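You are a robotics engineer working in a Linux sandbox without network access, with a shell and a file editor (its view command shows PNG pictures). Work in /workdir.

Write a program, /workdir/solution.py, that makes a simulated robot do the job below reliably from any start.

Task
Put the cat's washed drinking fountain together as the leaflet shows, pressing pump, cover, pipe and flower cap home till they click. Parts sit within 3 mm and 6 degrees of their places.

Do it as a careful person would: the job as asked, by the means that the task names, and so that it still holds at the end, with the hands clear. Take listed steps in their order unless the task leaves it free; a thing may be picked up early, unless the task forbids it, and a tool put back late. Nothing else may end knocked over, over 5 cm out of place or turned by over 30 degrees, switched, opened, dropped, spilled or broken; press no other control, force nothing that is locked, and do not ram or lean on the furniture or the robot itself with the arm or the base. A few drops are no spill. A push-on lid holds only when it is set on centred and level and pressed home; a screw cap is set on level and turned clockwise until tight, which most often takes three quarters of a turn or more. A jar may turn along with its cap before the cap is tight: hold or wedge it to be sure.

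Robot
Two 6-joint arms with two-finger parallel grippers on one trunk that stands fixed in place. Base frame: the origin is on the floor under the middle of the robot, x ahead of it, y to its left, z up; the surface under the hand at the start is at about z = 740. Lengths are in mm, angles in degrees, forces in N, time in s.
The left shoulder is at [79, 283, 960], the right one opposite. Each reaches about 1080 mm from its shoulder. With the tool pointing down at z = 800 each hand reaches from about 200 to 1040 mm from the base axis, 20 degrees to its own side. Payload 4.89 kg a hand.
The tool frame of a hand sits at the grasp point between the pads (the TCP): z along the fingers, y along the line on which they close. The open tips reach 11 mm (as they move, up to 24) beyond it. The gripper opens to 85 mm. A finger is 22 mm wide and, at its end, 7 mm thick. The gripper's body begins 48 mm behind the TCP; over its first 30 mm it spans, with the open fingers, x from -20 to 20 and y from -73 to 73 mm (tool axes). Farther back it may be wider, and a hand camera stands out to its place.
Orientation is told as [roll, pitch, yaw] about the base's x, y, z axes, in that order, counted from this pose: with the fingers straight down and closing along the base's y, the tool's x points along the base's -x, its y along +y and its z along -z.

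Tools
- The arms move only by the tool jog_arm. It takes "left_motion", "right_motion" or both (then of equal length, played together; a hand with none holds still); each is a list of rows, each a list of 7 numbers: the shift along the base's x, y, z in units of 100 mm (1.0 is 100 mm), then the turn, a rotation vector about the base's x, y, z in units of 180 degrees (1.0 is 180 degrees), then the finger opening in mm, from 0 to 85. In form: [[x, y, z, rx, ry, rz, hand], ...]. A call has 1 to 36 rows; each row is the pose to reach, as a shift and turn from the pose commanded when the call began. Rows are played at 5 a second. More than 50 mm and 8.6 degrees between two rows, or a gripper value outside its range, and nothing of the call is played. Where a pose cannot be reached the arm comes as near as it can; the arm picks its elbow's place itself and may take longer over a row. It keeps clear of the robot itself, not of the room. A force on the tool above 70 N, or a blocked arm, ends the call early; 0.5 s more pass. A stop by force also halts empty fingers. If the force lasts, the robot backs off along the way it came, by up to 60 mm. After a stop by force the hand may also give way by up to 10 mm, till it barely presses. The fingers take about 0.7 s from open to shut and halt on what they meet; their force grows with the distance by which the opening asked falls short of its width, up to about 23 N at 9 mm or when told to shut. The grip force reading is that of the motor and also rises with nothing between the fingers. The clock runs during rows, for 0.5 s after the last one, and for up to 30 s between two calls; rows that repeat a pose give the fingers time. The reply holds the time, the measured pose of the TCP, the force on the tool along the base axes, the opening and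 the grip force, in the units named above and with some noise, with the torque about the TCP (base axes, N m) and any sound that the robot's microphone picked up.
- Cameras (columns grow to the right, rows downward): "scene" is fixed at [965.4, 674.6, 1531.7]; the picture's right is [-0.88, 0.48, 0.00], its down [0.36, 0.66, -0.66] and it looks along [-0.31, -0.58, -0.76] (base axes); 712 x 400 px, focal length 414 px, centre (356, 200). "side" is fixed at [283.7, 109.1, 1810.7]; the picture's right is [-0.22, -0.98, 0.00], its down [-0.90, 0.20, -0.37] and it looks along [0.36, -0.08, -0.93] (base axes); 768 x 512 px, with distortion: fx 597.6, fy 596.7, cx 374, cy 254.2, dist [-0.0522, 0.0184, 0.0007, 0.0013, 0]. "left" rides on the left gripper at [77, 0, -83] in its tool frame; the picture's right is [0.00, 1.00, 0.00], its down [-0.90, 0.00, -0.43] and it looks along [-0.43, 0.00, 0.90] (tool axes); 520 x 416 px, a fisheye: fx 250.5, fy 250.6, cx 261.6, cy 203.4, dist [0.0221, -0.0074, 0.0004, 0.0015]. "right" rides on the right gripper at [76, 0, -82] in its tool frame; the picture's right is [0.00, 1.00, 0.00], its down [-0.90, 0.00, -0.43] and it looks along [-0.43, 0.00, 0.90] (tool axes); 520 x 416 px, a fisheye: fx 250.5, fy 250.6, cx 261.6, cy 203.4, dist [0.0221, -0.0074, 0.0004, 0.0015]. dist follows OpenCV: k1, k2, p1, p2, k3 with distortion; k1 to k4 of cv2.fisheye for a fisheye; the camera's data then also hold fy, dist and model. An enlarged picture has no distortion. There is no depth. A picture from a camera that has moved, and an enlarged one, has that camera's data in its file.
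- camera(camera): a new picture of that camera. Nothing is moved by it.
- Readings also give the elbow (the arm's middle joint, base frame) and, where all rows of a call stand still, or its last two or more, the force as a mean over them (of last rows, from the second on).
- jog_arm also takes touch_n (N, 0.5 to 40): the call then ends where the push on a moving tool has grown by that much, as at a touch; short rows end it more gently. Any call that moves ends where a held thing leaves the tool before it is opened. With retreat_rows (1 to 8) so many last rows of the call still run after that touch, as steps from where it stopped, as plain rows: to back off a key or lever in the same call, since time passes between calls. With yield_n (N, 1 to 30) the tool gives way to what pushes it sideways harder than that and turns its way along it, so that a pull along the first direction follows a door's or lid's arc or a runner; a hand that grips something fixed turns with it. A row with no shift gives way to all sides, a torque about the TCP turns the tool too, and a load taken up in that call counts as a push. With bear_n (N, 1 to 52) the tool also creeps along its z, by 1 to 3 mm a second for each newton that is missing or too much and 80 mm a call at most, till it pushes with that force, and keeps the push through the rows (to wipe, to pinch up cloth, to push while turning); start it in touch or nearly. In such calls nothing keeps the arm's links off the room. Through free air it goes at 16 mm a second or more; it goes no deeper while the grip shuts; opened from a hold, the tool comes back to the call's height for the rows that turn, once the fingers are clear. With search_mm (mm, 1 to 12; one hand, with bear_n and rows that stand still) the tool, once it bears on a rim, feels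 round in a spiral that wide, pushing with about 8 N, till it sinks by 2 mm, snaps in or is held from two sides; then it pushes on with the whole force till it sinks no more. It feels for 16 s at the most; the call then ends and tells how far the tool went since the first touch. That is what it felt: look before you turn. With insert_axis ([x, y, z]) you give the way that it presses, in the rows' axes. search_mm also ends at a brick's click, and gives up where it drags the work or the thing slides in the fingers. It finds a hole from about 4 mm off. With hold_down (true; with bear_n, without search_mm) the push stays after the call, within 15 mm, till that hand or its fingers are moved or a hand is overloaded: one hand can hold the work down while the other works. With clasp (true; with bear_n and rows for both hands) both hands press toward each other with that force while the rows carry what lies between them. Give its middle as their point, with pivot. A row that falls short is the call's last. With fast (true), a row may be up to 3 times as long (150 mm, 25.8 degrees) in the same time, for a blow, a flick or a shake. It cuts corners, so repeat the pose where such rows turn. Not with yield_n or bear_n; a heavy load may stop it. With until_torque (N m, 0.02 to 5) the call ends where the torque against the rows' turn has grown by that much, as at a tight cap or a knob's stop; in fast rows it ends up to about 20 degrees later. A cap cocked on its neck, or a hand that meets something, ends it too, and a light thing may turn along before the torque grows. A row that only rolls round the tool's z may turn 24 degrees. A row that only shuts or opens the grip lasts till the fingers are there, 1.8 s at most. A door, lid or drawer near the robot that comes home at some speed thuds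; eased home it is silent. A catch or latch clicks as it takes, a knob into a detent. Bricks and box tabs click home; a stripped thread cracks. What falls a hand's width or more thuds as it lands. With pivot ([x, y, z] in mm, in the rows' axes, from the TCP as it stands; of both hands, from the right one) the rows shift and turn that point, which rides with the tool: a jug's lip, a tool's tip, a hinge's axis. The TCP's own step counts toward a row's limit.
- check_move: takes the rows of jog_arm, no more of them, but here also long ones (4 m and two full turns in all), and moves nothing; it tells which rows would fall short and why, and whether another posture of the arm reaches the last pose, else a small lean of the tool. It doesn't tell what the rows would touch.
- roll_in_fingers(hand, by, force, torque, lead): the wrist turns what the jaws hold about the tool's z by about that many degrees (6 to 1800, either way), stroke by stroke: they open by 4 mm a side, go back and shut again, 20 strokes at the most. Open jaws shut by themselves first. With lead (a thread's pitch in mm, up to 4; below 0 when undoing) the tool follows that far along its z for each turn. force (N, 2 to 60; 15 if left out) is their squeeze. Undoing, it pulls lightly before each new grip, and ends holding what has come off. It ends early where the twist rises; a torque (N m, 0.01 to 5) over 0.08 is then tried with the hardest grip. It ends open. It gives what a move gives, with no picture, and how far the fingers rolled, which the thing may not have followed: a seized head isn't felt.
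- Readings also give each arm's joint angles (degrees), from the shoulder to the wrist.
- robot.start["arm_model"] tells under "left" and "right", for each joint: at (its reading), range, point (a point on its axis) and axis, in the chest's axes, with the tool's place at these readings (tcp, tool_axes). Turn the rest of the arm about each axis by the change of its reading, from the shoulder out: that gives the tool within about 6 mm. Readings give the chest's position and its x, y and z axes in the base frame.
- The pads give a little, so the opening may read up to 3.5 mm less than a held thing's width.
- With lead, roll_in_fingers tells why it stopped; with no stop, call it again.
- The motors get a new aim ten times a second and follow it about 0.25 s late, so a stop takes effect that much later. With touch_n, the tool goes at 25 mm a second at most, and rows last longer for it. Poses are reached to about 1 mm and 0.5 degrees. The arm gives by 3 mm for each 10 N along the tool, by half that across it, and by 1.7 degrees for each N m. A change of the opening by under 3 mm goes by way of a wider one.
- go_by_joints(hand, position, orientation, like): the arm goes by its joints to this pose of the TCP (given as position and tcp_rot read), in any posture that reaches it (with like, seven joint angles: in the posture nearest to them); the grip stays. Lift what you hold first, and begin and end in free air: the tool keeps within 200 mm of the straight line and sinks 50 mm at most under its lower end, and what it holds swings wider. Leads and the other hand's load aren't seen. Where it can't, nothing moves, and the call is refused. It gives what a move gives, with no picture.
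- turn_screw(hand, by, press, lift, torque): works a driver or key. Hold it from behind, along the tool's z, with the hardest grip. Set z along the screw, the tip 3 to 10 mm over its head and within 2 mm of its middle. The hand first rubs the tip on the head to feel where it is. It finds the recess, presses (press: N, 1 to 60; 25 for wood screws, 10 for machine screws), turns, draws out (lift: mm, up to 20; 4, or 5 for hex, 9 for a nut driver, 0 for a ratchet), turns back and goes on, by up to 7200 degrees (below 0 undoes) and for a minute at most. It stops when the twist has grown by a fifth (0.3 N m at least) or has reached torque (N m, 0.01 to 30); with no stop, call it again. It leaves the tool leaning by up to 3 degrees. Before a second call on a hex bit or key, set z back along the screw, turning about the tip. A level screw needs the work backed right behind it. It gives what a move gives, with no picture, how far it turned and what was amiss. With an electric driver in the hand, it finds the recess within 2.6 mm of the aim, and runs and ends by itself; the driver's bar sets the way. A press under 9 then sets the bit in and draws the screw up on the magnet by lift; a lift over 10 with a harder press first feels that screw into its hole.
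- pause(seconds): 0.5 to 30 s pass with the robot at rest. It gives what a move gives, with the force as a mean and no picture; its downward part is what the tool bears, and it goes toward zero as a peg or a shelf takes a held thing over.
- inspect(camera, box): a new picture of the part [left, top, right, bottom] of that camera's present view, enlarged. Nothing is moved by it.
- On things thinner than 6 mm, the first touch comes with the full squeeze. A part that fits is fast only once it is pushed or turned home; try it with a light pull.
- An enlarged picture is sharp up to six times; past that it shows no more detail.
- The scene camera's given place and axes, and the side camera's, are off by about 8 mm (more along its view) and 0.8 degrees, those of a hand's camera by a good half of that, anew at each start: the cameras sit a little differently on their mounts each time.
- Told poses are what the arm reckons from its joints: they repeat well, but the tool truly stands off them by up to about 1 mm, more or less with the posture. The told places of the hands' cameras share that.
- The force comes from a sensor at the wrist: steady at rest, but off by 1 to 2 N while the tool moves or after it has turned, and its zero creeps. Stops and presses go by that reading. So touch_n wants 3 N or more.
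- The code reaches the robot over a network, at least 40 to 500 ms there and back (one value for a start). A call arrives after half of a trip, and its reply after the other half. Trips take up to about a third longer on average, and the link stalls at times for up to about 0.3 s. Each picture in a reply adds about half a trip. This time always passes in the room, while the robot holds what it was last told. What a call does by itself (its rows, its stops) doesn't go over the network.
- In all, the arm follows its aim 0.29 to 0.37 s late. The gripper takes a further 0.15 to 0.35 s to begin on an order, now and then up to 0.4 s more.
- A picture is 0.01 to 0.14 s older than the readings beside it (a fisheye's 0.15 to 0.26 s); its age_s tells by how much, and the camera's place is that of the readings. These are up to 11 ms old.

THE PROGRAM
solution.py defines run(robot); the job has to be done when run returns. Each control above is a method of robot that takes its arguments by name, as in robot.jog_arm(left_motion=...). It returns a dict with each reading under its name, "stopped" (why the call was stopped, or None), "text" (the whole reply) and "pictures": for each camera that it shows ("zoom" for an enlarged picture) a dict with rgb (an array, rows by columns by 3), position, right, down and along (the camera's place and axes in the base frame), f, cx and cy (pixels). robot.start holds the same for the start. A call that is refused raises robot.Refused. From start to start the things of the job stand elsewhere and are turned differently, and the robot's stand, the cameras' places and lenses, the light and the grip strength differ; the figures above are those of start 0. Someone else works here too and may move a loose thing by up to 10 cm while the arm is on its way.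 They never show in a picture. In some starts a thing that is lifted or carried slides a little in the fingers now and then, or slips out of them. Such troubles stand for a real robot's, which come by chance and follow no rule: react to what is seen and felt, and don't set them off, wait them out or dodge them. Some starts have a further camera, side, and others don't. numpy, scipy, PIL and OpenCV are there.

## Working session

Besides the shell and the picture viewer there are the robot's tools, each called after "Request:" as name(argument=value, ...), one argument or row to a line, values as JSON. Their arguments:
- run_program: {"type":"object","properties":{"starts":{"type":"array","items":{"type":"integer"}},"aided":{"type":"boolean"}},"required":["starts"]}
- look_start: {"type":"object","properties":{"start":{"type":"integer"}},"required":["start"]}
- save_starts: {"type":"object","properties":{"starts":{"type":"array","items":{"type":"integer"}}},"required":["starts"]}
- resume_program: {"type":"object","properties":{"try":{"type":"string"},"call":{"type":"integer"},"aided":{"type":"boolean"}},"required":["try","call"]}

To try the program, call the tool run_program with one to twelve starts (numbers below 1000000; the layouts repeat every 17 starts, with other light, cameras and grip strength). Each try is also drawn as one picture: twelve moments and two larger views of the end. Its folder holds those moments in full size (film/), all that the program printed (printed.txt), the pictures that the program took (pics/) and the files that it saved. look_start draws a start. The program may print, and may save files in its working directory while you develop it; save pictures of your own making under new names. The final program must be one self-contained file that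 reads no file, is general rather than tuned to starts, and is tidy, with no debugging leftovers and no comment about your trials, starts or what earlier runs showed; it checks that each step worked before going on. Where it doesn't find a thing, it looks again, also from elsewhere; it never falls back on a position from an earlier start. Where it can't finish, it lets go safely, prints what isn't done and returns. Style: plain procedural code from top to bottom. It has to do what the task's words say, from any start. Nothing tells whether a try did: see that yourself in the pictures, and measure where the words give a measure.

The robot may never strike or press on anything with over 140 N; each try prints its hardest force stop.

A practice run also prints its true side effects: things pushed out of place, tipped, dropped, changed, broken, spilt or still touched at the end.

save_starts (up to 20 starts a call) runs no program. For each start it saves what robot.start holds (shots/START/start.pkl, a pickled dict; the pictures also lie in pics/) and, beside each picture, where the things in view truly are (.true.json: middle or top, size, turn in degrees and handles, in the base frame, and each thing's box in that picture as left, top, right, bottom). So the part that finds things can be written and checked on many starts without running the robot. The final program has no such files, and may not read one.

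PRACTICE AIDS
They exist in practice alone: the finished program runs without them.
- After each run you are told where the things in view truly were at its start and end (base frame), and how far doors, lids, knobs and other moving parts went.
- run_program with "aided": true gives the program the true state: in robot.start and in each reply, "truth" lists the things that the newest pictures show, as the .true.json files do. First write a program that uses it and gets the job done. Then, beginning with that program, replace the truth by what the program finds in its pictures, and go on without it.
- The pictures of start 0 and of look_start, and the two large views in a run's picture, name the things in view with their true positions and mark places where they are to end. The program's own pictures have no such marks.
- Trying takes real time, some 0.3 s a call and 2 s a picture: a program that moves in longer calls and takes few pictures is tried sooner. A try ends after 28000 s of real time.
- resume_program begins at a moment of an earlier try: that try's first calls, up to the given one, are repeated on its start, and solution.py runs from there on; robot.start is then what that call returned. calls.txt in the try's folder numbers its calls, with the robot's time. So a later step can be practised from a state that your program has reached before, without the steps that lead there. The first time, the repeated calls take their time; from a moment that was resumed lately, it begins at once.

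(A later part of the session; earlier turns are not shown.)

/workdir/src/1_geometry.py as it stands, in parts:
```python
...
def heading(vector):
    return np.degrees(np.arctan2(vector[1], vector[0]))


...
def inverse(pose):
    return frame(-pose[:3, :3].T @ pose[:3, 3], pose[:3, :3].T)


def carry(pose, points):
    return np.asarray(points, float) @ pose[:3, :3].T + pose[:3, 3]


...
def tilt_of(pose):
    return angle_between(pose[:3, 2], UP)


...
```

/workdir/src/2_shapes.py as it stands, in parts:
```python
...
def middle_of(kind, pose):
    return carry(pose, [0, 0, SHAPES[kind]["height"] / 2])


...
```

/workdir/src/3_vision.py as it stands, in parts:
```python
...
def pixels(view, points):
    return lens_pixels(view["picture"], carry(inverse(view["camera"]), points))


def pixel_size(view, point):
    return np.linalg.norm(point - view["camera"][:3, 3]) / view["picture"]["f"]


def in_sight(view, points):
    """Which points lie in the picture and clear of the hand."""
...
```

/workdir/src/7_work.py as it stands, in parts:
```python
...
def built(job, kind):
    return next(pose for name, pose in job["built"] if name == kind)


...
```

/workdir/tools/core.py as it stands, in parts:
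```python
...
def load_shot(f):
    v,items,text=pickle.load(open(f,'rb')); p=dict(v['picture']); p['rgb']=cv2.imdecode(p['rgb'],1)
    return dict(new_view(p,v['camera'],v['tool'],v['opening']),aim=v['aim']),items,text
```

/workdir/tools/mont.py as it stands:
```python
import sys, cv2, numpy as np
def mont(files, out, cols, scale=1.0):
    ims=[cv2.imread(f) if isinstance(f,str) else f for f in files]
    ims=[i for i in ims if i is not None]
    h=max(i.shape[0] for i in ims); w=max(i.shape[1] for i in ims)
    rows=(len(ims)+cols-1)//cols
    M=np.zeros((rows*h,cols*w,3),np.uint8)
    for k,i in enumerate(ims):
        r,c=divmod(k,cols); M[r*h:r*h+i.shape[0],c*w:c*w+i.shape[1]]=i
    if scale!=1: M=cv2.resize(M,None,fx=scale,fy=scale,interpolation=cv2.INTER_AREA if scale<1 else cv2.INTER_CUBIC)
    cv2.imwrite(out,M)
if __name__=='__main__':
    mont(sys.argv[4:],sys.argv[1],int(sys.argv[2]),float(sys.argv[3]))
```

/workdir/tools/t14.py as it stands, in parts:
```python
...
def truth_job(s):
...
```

View /workdir/start0/pics/000_side.png

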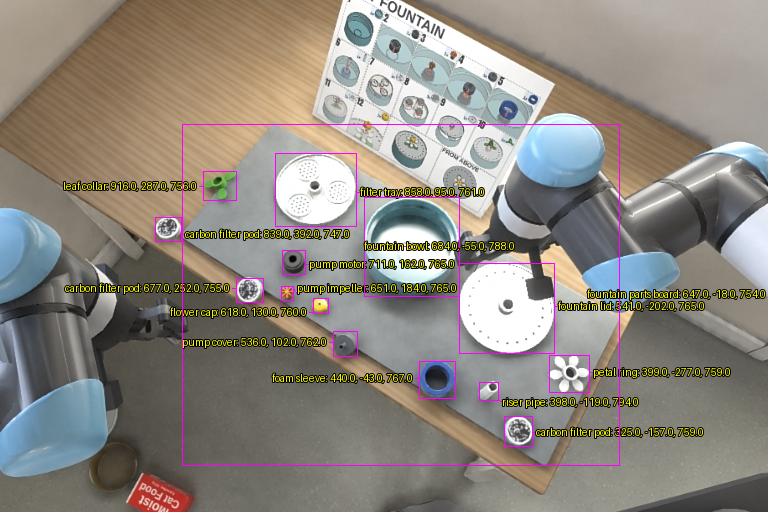

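```bash
cd /workdir; cat exp/e1.py | head -60; echo ------; cat exp/e6.py; for r in 024 025 026 027; do echo == $r; head -c 700 runs/${r}_start15/printed.txt; done
```

```text
def run(robot):
    job = {"robot": robot, "reply": robot.start, "arms": {hand: new_arm(robot.start, hand) for hand in HANDS}}
    restore(job); hand = 'left'
    def show(tag):
        r = job['reply']
        T = [(t['name'].split()[-1][:3], t['foot_top_z'][0]) for t in r.get('truth', []) if t['name'].split()[-1] in ('cover', 'pipe')]
        print(tag, r['left_position'], r['left_force'], r.get('heard'), bool(r['stopped']), T)
    t0 = tool_of(job, hand); yaw = yaw_and_lean(t0)[0]
    set_fingers(job, hand, 27, 5); move(job, hand, shifted(t0, 60 * UP))
    top = np.r_[t0[:2, 3], 796.5]
    axes = turn([0, 0, yaw]) @ turn([0, 28, 0]) @ DOWN_AXES
    low = min((axes @ [x, 0, tip_reach(22)] for x in (-11, 11)), key=lambda p: p[2])
    goal = frame(top - low, axes)
    set_fingers(job, hand, 23)
    move(job, hand, shifted(goal, 100 * UP)); move(job, hand, shifted(goal, 12 * UP), pace=10); show('above')
    for f in (6, 12):
        feel_along(job, hand, -UP, np.arange(1, 22.0), f); show(f)
        move(job, hand, shifted(goal, 8 * UP), pace=10)
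    move(job, hand, shifted(goal, 100 * UP), pace=10); show('out')
------

def run(robot):
    job = {"robot": robot, "reply": robot.start, "arms": {hand: new_arm(robot.start, hand) for hand in HANDS}}
    restore(job); hand = 'left'; a = job['arms'][hand]; rng = np.random.default_rng(0)
    spot = np.array([694.0, 123, 752.6 + 24.3])
    az = posture(a, frame(spot, DOWN_AXES))[0]; R = turn([0, 0, az])
    travel(job, hand, frame(spot + 60 * UP, tool_axes(az)))
    for name, tops in (('one50', [49]), ('one20', [20]), ('one8', [8]), ('steps', [8, 6, 4.5, 3, 1.5])):
        out = []
        for n in range(8):
            goal = frame(spot + rng.uniform(-1, 1, 3) * [3, 3, 0.3] - 4.0 * UP, tool_axes(az + (90 if n >= 4 else 0)))
            move(job, hand, shifted(goal, 55 * UP), shifted(goal, tops[0] * UP))
            zero = np.array(jog(job, hand, [a['aim']] * 4)['left_force'])
            r = jog(job, hand, [shifted(goal, z * UP) for z in tops[1:]] + [goal] * 5)
            out.append('%.1f/%.1f/%.0f' % tuple((r['left_force'] - zero) @ R))
            jog(job, hand, [shifted(goal, 49 * UP)] * 2)
        print(name, *out)
== 024
== 025
0 -0.1/0.2/3 -0.6/0.4/8 0.0/0.0/9 -1.1/-0.1/10 snap 
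90 -0.5/0.5/6 -1.2/0.1/7 -1.0/-0.7/9 pop 
sim 329.1 cpu 0 calls 14
== 026
== 027
```

```bash
cd /workdir; grep -n "F \[" runs/021_start15/log.txt | cut -c1-170 | head -30; tail -22 runs/008_start0/log.txt | cut -c1-200; cat runs/008_start0/printed.txt | tail -30 | cut -c1-300; cd tools; time python t14.py 0,1,2,3,4,5,6,7,8,9,10,11,12,13,14,15,16
```

```text
4:[7 278s]    jog {'touch_n': 6} F [0.0, -0.1, 0.0] w 40.0 z 778.4 {}
15:[41 336s]    jog {} F [1.0, -0.4, 9.7] w 0.0 z 911.4 {'heard': 'snap'}
[276 503s] down ring False -0.61 [ 0.19 -0.16]
[280 509s] placed ring 0.46 [ 0.62  0.52 -0.63] 1.5
[280 509s] checkpoint ring
[280 509s]   truth petal ring [685.0, -54.0, 867.0] [859.0, 875.0] tilt 2 yaw -75.0 bowl [684.0, -54.0, 788.0]
[280 509s] plan cap left 13.5 lean (np.float64(-14.999911987596388), array([ 0.03, -0.15,  0.  ])) set (np.float64(-30.141491361715744), array([-0.,  0.,  0.])) 39.9
[282 513s] loose cap 0.89 [618.1  128.64 753.89] 0.0
[284 515s] loose cap 0.9 [618.05 128.61 753.33] 0.0
[286 520s]    jog {'touch_n': 6} F [-0.2, -0.2, -0.4] w 39.7 z 780.0 {}
[287 522s] gripped cap 25.6 23.3 miss [ 0.05 -0.02  0.19]
[290 526s] held cap 0.9 [-0.08 -0.37 26.46] moved [-0.12 -0.53 -0.21] [-0.54 -0.1   0.  ]
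[292 529s] sight lid 0.63 [0.07 0.11 0.1 ] [684.83 -55.82 821.84]
[292 529s] mate pipe 0.46 [-0.43  0.02 -0.05] [-0.06 -0.09  0.  ]
[294 531s] held cap 0.81 [-0.06 -0.37 26.42] moved [ 0.02 -0.01 -0.04] [ 0.01  0.01 -0.  ]
[295 534s] settle [-0.33  0.14  0.  ] [-0.15 -0.02  0.  ]
[295 534s] above cap [ 0.32 -0.07  9.95]
[296 538s]    jog {'touch_n': 5} F [-0.6, 0.1, 0.6] w 25.6 z 900.8 {'stopped': 'stopped in row 12 (left hand): the force on the tool changed by as muc'}
[296 538s] down cap True -1.45 [ 0.52 -0.27]
[297 540s]    jog {'touch_n': 10} F [-0.1, 0.3, 1.3] w 25.6 z 900.6 {'stopped': 'stopped in row 10 (left hand): the force on the tool changed by as muc', 'heard': 'snap'}
[297 540s] press cap 10 -1.65
[301 546s] placed cap 0.87 [ 0.75 -0.27 -0.93] 0.4
[301 546s] checkpoint cap
[301 546s]   truth flower cap [685.0, -55.0, 881.0] [873.0, 889.0] tilt 0 yaw 31.0 bowl [684.0, -54.0, 788.0]
sim 551.0 cpu 51 calls 302
0 11s motor:l12 l0 p0 | impeller:l17 l0 p0 | cover:l22 l35 p0 | sleeve:l0 l0 p0 | pipe:l0 l0 p0 | tray:l11 l0 p0 | pod:l22 l20 p0 | pod:l18 l0 p0 | pod:l19 l0 p0 | lid:l3 l0 p0 | collar:l23 l13 p16 | ring:l9 l0 p0 | cap:l10 l0 p0
1 10s motor:l22 l17 p8 | impeller:l25 l0 p0 | cover:r25 l28 p0 | sleeve:r0 l0 p0 | pipe:r0 l0 p0 | tray:r15 l8 p8 | pod:l43 l32 p32 | pod:l36 l21 p24 | pod:r21 l0 p0 | lid:r3 l0 p0 | collar:r12 l0 p0 | ring:r11 l0 p0 | cap:l30 l33 p8
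2 10s motor:r8 l0 p0 | impeller:l20 l0 p0 | cover:l12 l0 p0 | sleeve:l0 l0 p0 | pipe:l0 l0 p0 | tray:l11 l0 p0 | pod:l18 l0 p0 | pod:l36 l16 p16 | pod:l19 l0 p0 | lid:l3 l0 p0 | collar:l10 l0 p0 | ring:r12 l0 p0 | cap:r10 l0 p0
3 11s motor:l13 l0 p0 | impeller:l17 l0 p0 | cover:l12 l0 p0 | sleeve:l0 l0 p0 | pipe:l0 l0 p0 | tray:l7 l0 p0 | pod:r27 l26 p0 | pod:l22 l0 p0 | pod:l19 l0 p0 | lid:l3 l0 p0 | collar:l13 l14 p0 | ring:l10 l0 p0 | cap:l15 l0 p0
4 10s motor:l19 l0 p0 | impeller:l24 l0 p0 | cover:l25 l17 p8 | sleeve:r3 l0 p0 | pipe:r0 l0 p0 | tray:r15 l8 p8 | pod:r17 l0 p0 | pod:l44 l24 p24 | pod:l28 l16 p16 | lid:r6 l0 p0 | collar:l26 l13 p16 | ring:r13 l0 p0 | cap:r11 l0 p0
5 11s motor:r9 l0 p0 | impeller:r17 l0 p0 | cover:r15 l0 p0 | sleeve:r0 l0 p0 | pipe:r0 l0 p0 | tray:r15 l8 p8 | pod:l36 l15 p24 | pod:l39 l24 p24 | pod:l28 l16 p16 | lid:r6 l0 p0 | collar:l37 l32 p32 | ring:r13 l0 p0 | cap:r11 l0 p0
6 11s motor:r10 l0 p0 | impeller:r17 l0 p0 | cover:r12 l0 p0 | sleeve:r6 l23 p0 | pipe:r0 l0 p0 | tray:r12 l8 p8 | pod:l34 l16 p16 | pod:l23 l22 p0 | pod:l19 l0 p0 | lid:l3 l0 p0 | collar:l11 l0 p0 | ring:r13 l0 p0 | cap:l13 l0 p0
7 12s motor:l20 l0 p0 | impeller:NONE | cover:l23 l8 p8 | sleeve:l8 l0 p0 | pipe:l8 l0 p0 | tray:r10 l0 p0 | pod:r17 l0 p0 | pod:r18 l0 p0 | pod:l27 l8 p8 | lid:r6 l0 p0 | collar:r29 l24 p24 | ring:r11 l0 p0 | cap:r12 l0 p0
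8 10s motor:r8 l0 p0 | impeller:r17 l0 p0 | cover:r12 l0 p0 | sleeve:r0 l0 p0 | pipe:r0 l0 p0 | tray:l27 l16 p16 | pod:l18 l0 p0 | pod:l19 l0 p0 | pod:l24 l0 p0 | lid:l3 l0 p0 | collar:l26 l18 p24 | ring:l10 l0 p0 | cap:l10 l0 p0
9 12s motor:r9 l0 p0 | impeller:l29 l8 p8 | cover:l14 l0 p0 | sleeve:l1 l0 p0 | pipe:l0 l0 p0 | tray:l8 l0 p0 | pod:l18 l0 p0 | pod:l50 l32 p32 | pod:l30 l17 p8 | lid:l3 l0 p0 | collar:l11 l0 p0 | ring:l10 l0 p0 | cap:l10 l0 p0
10 10s motor:r9 l0 p0 | impeller:l20 l0 p0 | cover:l12 l0 p0 | sleeve:l1 l0 p0 | pipe:l0 l0 p0 | tray:l12 l0 p0 | pod:l18 l0 p0 | pod:l19 l0 p0 | pod:l23 l0 p0 | lid:l3 l0 p0 | collar:l30 l17 p24 | ring:l10 l0 p0 | cap:l12 l0 p0
11 12s motor:l21 l32 p0 | impeller:l17 l0 p0 | cover:l12 l0 p0 | sleeve:l0 l0 p0 | pipe:l0 l0 p0 | tray:l20 l16 p16 | pod:l22 l21 p0 | pod:l18 l0 p0 | pod:l19 l0 p0 | lid:l3 l0 p0 | collar:l32 l24 p24 | ring:l10 l0 p0 | cap:l11 l0 p0
12 10s motor:r9 l0 p0 | impeller:r17 l0 p0 | cover:r12 l0 p0 | sleeve:r0 l0 p0 | pipe:r0 l0 p0 | tray:r11 l0 p0 | pod:l38 l24 p24 | pod:r29 l31 p0 | pod:l34 l8 p8 | lid:r6 l0 p0 | collar:l27 l16 p16 | ring:r12 l0 p0 | cap:r10 l0 p0
13 10s motor:l22 l8 p8 | impeller:l24 l0 p0 | cover:l24 l14 p8 | sleeve:l9 l0 p0 | pipe:l8 l0 p0 | tray:r17 l8 p8 | pod:l48 l32 p32 | pod:l22 l0 p0 | pod:r23 l0 p0 | lid:r3 l0 p0 | collar:l25 l6 p16 | ring:r13 l0 p0 | cap:r25 l43 p0
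14 9s motor:l24 l19 p0 | impeller:l24 l0 p0 | cover:l25 l18 p8 | sleeve:l8 l0 p0 | pipe:l8 l0 p0 | tray:r10 l0 p0 | pod:l27 l8 p8 | pod:l21 l0 p0 | pod:l28 l16 p16 | lid:r6 l0 p0 | collar:l31 l24 p24 | ring:r18 l0 p0 | cap:r13 l0 p0
15 11s motor:r9 l0 p0 | impeller:r17 l0 p0 | cover:r12 l0 p0 | sleeve:r0 l0 p0 | pipe:r0 l0 p0 | tray:l10 l0 p0 | pod:l17 l0 p0 | pod:l22 l18 p0 | pod:l19 l0 p0 | lid:l3 l0 p0 | collar:l10 l0 p0 | ring:l13 l0 p0 | cap:l10 l0 p0
16 9s motor:l26 l26 p0 | impeller:l24 l0 p0 | cover:l20 l0 p0 | sleeve:l8 l0 p0 | pipe:l8 l0 p0 | tray:l32 l32 p32 | pod:NONE | pod:l21 l0 p0 | pod:r26 l0 p0 | lid:r3 l0 p0 | collar:l30 l17 p24 | ring:r13 l0 p0 | cap:r11 l0 p0
real	2m59.550s
user	2m57.949s
sys	0m0.187s
```

```bash
cd /workdir/tools; cat > t16.py <<'E'
from t14 import *
for s in range(17):
    job=truth_job(s); B=job['board']
    print(s,'bowl',built(job,'bowl')[:2,3],'yaw',round(heading(B[:3,0])), end=' | ')
    for k,p in job['loose']:
        m=middle_of(k,p); d=min(np.linalg.norm((m-a['base'])[:2]) for a in job['arms'].values())
        if d>860 or m[0]<300 or tilt_of(p)>40: print(k,m.round(),'d',round(d),'t',round(tilt_of(p)),'b',carry(inverse(B),m)[:2].round(),end='; ')
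    print()
E
python t16.py; cd ..; python tools/mont.py /tmp/m.png 3 0.6 runs/008_start0/s04[0-9]_*.jpg runs/008_start0/s05[0-1]_*.jpg; ls runs/008_start0/s04[0-9]_*.jpg
```

```text
0 bowl [684. -55.] yaw -135 | tray [858.  95. 762.] d 862 t 0 b [-229.   69.]; collar [916. 287. 757.] d 866 t 18 b [-406.  -25.]; 
1 bowl [ 719. -161.] yaw -135 | tray [861. -19. 762.] d 896 t 0 b [-201.   52.]; pod [1010.  163.  748.] d 984 t 0 b [-435.   29.]; pod [910. 214. 758.] d 874 t 31 b [-400.  -78.]; cap [769. 195. 754.] d 744 t 41 b [-287. -164.]; 
2 bowl [ 684. -125.] yaw -135 | tray [825.  16. 762.] d 865 t 0 b [-200.   52.]; pod [987. 186. 748.] d 956 t 0 b [-435.   46.]; 
3 bowl [522. 295.] yaw -90 | 
4 bowl [ 719. -161.] yaw -135 | tray [861. -19. 762.] d 896 t 0 b [-201.   52.]; pod [976.  89. 760.] d 974 t 0 b [-359.   57.]; collar [914. 236. 754.] d 874 t 18 b [-419.  -91.]; 
5 bowl [ 719. -161.] yaw -135 | tray [835. -12. 762.] d 876 t 0 b [-187.   29.]; pod [904. 221. 758.] d 867 t 30 b [-401.  -87.]; pod [965.  78. 760.] d 967 t 0 b [-343.   57.]; collar [1010.  174.  747.] d 981 t 0 b [-443.   21.]; 
6 bowl [ 684. -125.] yaw -135 | tray [825.  16. 762.] d 865 t 0 b [-200.   52.]; pod [970. 201. 748.] d 936 t 0 b [-433.   23.]; 
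7 bowl [ 648. -231.] yaw -135 | impeller [603.  36. 750.] d 665 t 76 b [-156. -169.]; collar [912.   4. 759.] d 948 t 0 b [-352.   72.]; cover [ 231. -323.  753.] d 197 t 0 b [ 361. -178.]; 
8 bowl [ 684. -125.] yaw -135 | tray [923.  52. 762.] d 938 t 0 b [-295.   95.]; collar [959. 212. 752.] d 922 t 12 b [-433.    8.]; 
9 bowl [719. -90.] yaw -135 | impeller [928. 183. 765.] d 900 t 0 b [-341.    7.]; pod [1030.  198.  748.] d 995 t 0 b [-424.   69.]; 
10 bowl [ 684. -125.] yaw -135 | tray [843.  38. 762.] d 871 t 0 b [-228.   49.]; collar [947. 181. 758.] d 918 t 20 b [-403.   21.]; 
11 bowl [719. -19.] yaw -135 | tray [920. 128. 762.] d 908 t 0 b [-246.   91.]; collar [1017.  238.  759.] d 974 t 0 b [-392.   81.]; 
12 bowl [ 719. -231.] yaw -135 | tray [861. -90. 762.] d 866 t 0 b [-200.   53.]; pod [964. 136. 748.] d 947 t 0 b [-433.  -34.]; collar [883. 115. 759.] d 878 t 0 b [-361.  -76.]; 
13 bowl [ 719. -161.] yaw -135 | tray [849. -26. 762.] d 882 t 0 b [-187.   49.]; pod [996.  51. 760.] d 1006 t 0 b [-346.   98.]; motor [915. 133. 765.] d 902 t 0 b [-346.  -17.]; cap [652.  78. 755.] d 684 t 43 b [-122. -164.]; 
14 bowl [ 684. -196.] yaw -135 | pod [899. 182. 748.] d 872 t 0 b [-419.  -63.]; pod [ 270. -328.  760.] d 229 t 0 b [ 386. -147.]; collar [936.  50. 759.] d 951 t 0 b [-352.   57.]; 
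15 bowl [648. -90.] yaw -135 | pod [ 250. -231.  760.] d 268 t 0 b [ 382. -130.]; 
16 bowl [ 719. -161.] yaw -135 | tray [942. -28. 762.] d 965 t 0 b [-252.  116.]; pod [1006.  131.  755.] d 989 t 21 b [-409.   49.]; collar [953. 215. 752.] d 916 t 13 b [-431.  -48.]; 
runs/008_start0/s040_held.jpg
runs/008_start0/s041_placed.jpg
runs/008_start0/s042_loose.jpg
runs/008_start0/s043_loose.jpg
runs/008_start0/s044_held.jpg
runs/008_start0/s045_sight.jpg
runs/008_start0/s046_held.jpg
runs/008_start0/s047_placed.jpg
runs/008_start0/s048_loose.jpg
runs/008_start0/s049_loose.jpg
```

View /tmp/m.png

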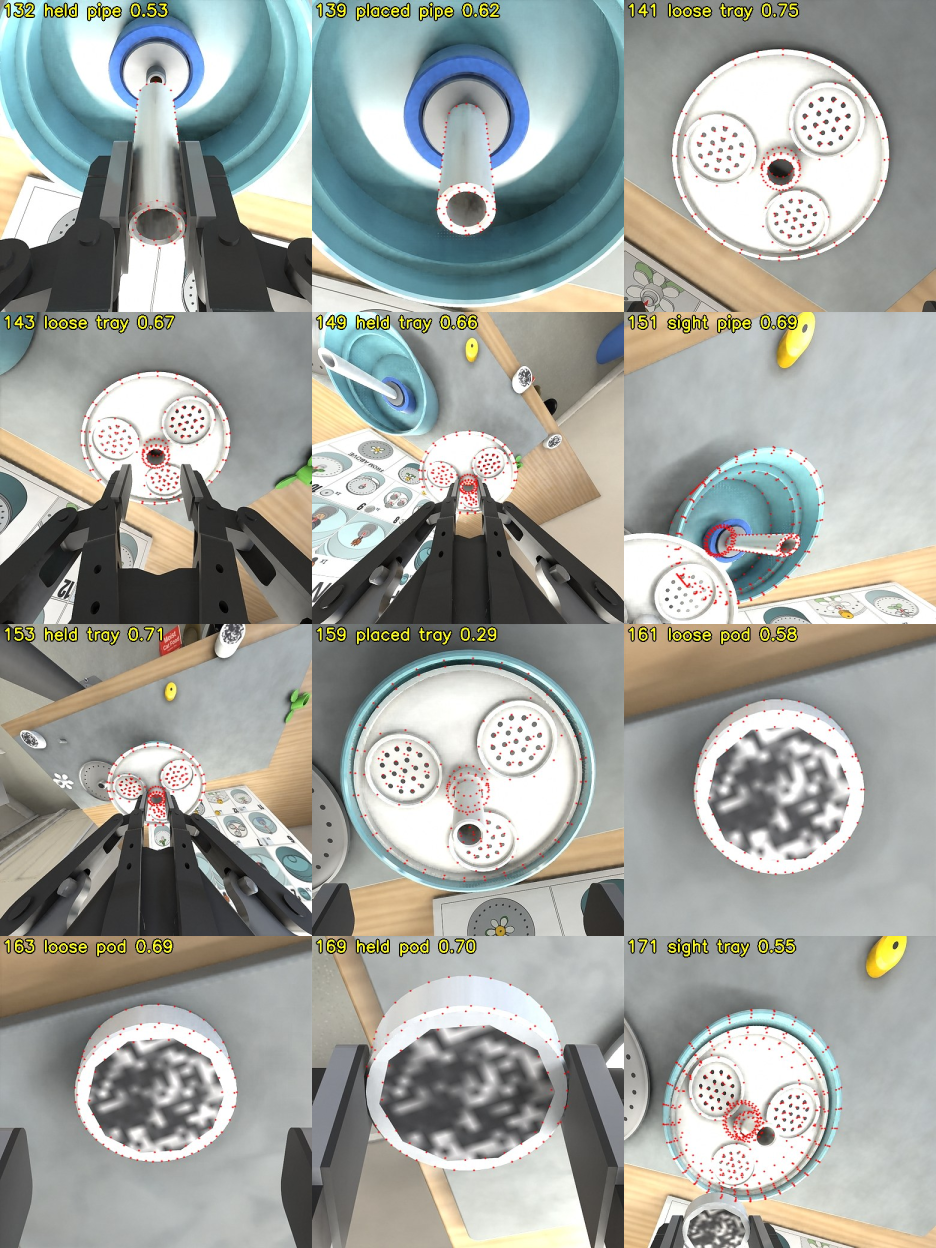

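```bash
cd /workdir; ls runs/008_start0/film | head -20; python - <<'E'
import sys; sys.path.insert(0,'tools')
from core import *
import glob
ims=[]
for f in sorted(glob.glob('runs/008_start0/s*.pkl'))+sorted(glob.glob('runs/008_start15/s*.pkl')):
    v,items,text=load_shot(f)
    n=int(text.split()[0])
    if n<130 or 'held' in text or 'start15' in f: continue
    P=np.array([397.6,-120.3,765.])
    if in_sight(v,P[None])[0]:
        print(f,text,pixels(v,P),pixel_size(v,P))
E
```

```text
00_0s.png
01_29s.png
02_73s.png
03_97s.png
04_123s.png
05_156s.png
06_184s.png
07_231s.png
08_291s.png
09_367s.png
10_456s.png
11_551s.png
runs/008_start0/s075.pkl 252 sight pipe 0.51 [ 36.73 200.66] 2.3416449339391368
```

```bash
cd /workdir; ls runs/008_start0/pics | sed -n 1,200p | grep -v json | tr '\n' ' ' | cut -c1-1500; python - <<'E'
import sys; sys.path.insert(0,'tools')
from core import *
import glob
ims=[]
for f in sorted(glob.glob('runs/008_start0/s*.pkl')):
    v,items,text=load_shot(f)
    if 'pipe' in text and ('loose' in text or text.startswith('128')): ims.append(v['picture']['rgb'][:,:,::-1]); print(text, v['picture']['rgb'].shape)
ims.append(cv2.imread('runs/008_start0/film/11_551s.png'))
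mont(ims,'/tmp/m.png',2,0.8)
E
```

```text
000_left.png 000_right.png 000_scene.png 000_side.png 004_zoom.png 006_zoom.png 009_zoom.png 011_zoom.png 014_right.png 016_zoom.png 017_zoom.png 018_zoom.png 019_zoom.png 022_zoom.png 023_zoom.png 024_zoom.png 025_zoom.png 029_zoom.png 031_zoom.png 034_zoom.png 036_zoom.png 039_zoom.png 040_zoom.png 041_zoom.png 042_zoom.png 045_zoom.png 047_zoom.png 055_zoom.png 057_zoom.png 060_zoom.png 068_zoom.png 070_zoom.png 073_zoom.png 080_zoom.png 083_zoom.png 085_zoom.png 095_zoom.png 097_zoom.png 100_zoom.png 107_zoom.png 109_zoom.png 111_zoom.png 120_zoom.png 122_zoom.png 125_zoom.png 132_zoom.png 134_zoom.png 136_zoom.png 143_zoom.png 145_zoom.png 148_zoom.png 154_zoom.png 157_zoom.png 159_zoom.png 167_zoom.png 169_zoom.png 171_zoom.png 178_zoom.png 180_zoom.png 182_zoom.png 189_zoom.png 192_zoom.png 194_zoom.png 200_zoom.png 203_zoom.png 205_zoom.png 211_zoom.png 214_zoom.png 216_zoom.png 222_zoom.png 225_zoom.png 227_zoom.png 234_zoom.png 237_zoom.png 239_zoom.png 245_zoom.png 247_zoom.png 250_zoom.png 256_zoom.png 258_zoom.png 260_zoom.png 267_zoom.png 269_zoom.png 271_zoom.png 278_zoom.png 280_zoom.png 282_zoom.png 289_zoom.png 291_zoom.png 293_zoom.png 299_zoom.png 301_zoom.png 304_zoom.png 310_zoom.png 312_zoom.png 314_zoom.png 321_zoom.png 323_zoom.png 325_zoom.png 331_zoom.png 
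120 loose pipe 0.70 (520, 520, 3)
122 loose pipe 0.72 (520, 520, 3)
128 held pipe 0.59 (520, 520, 3)
```

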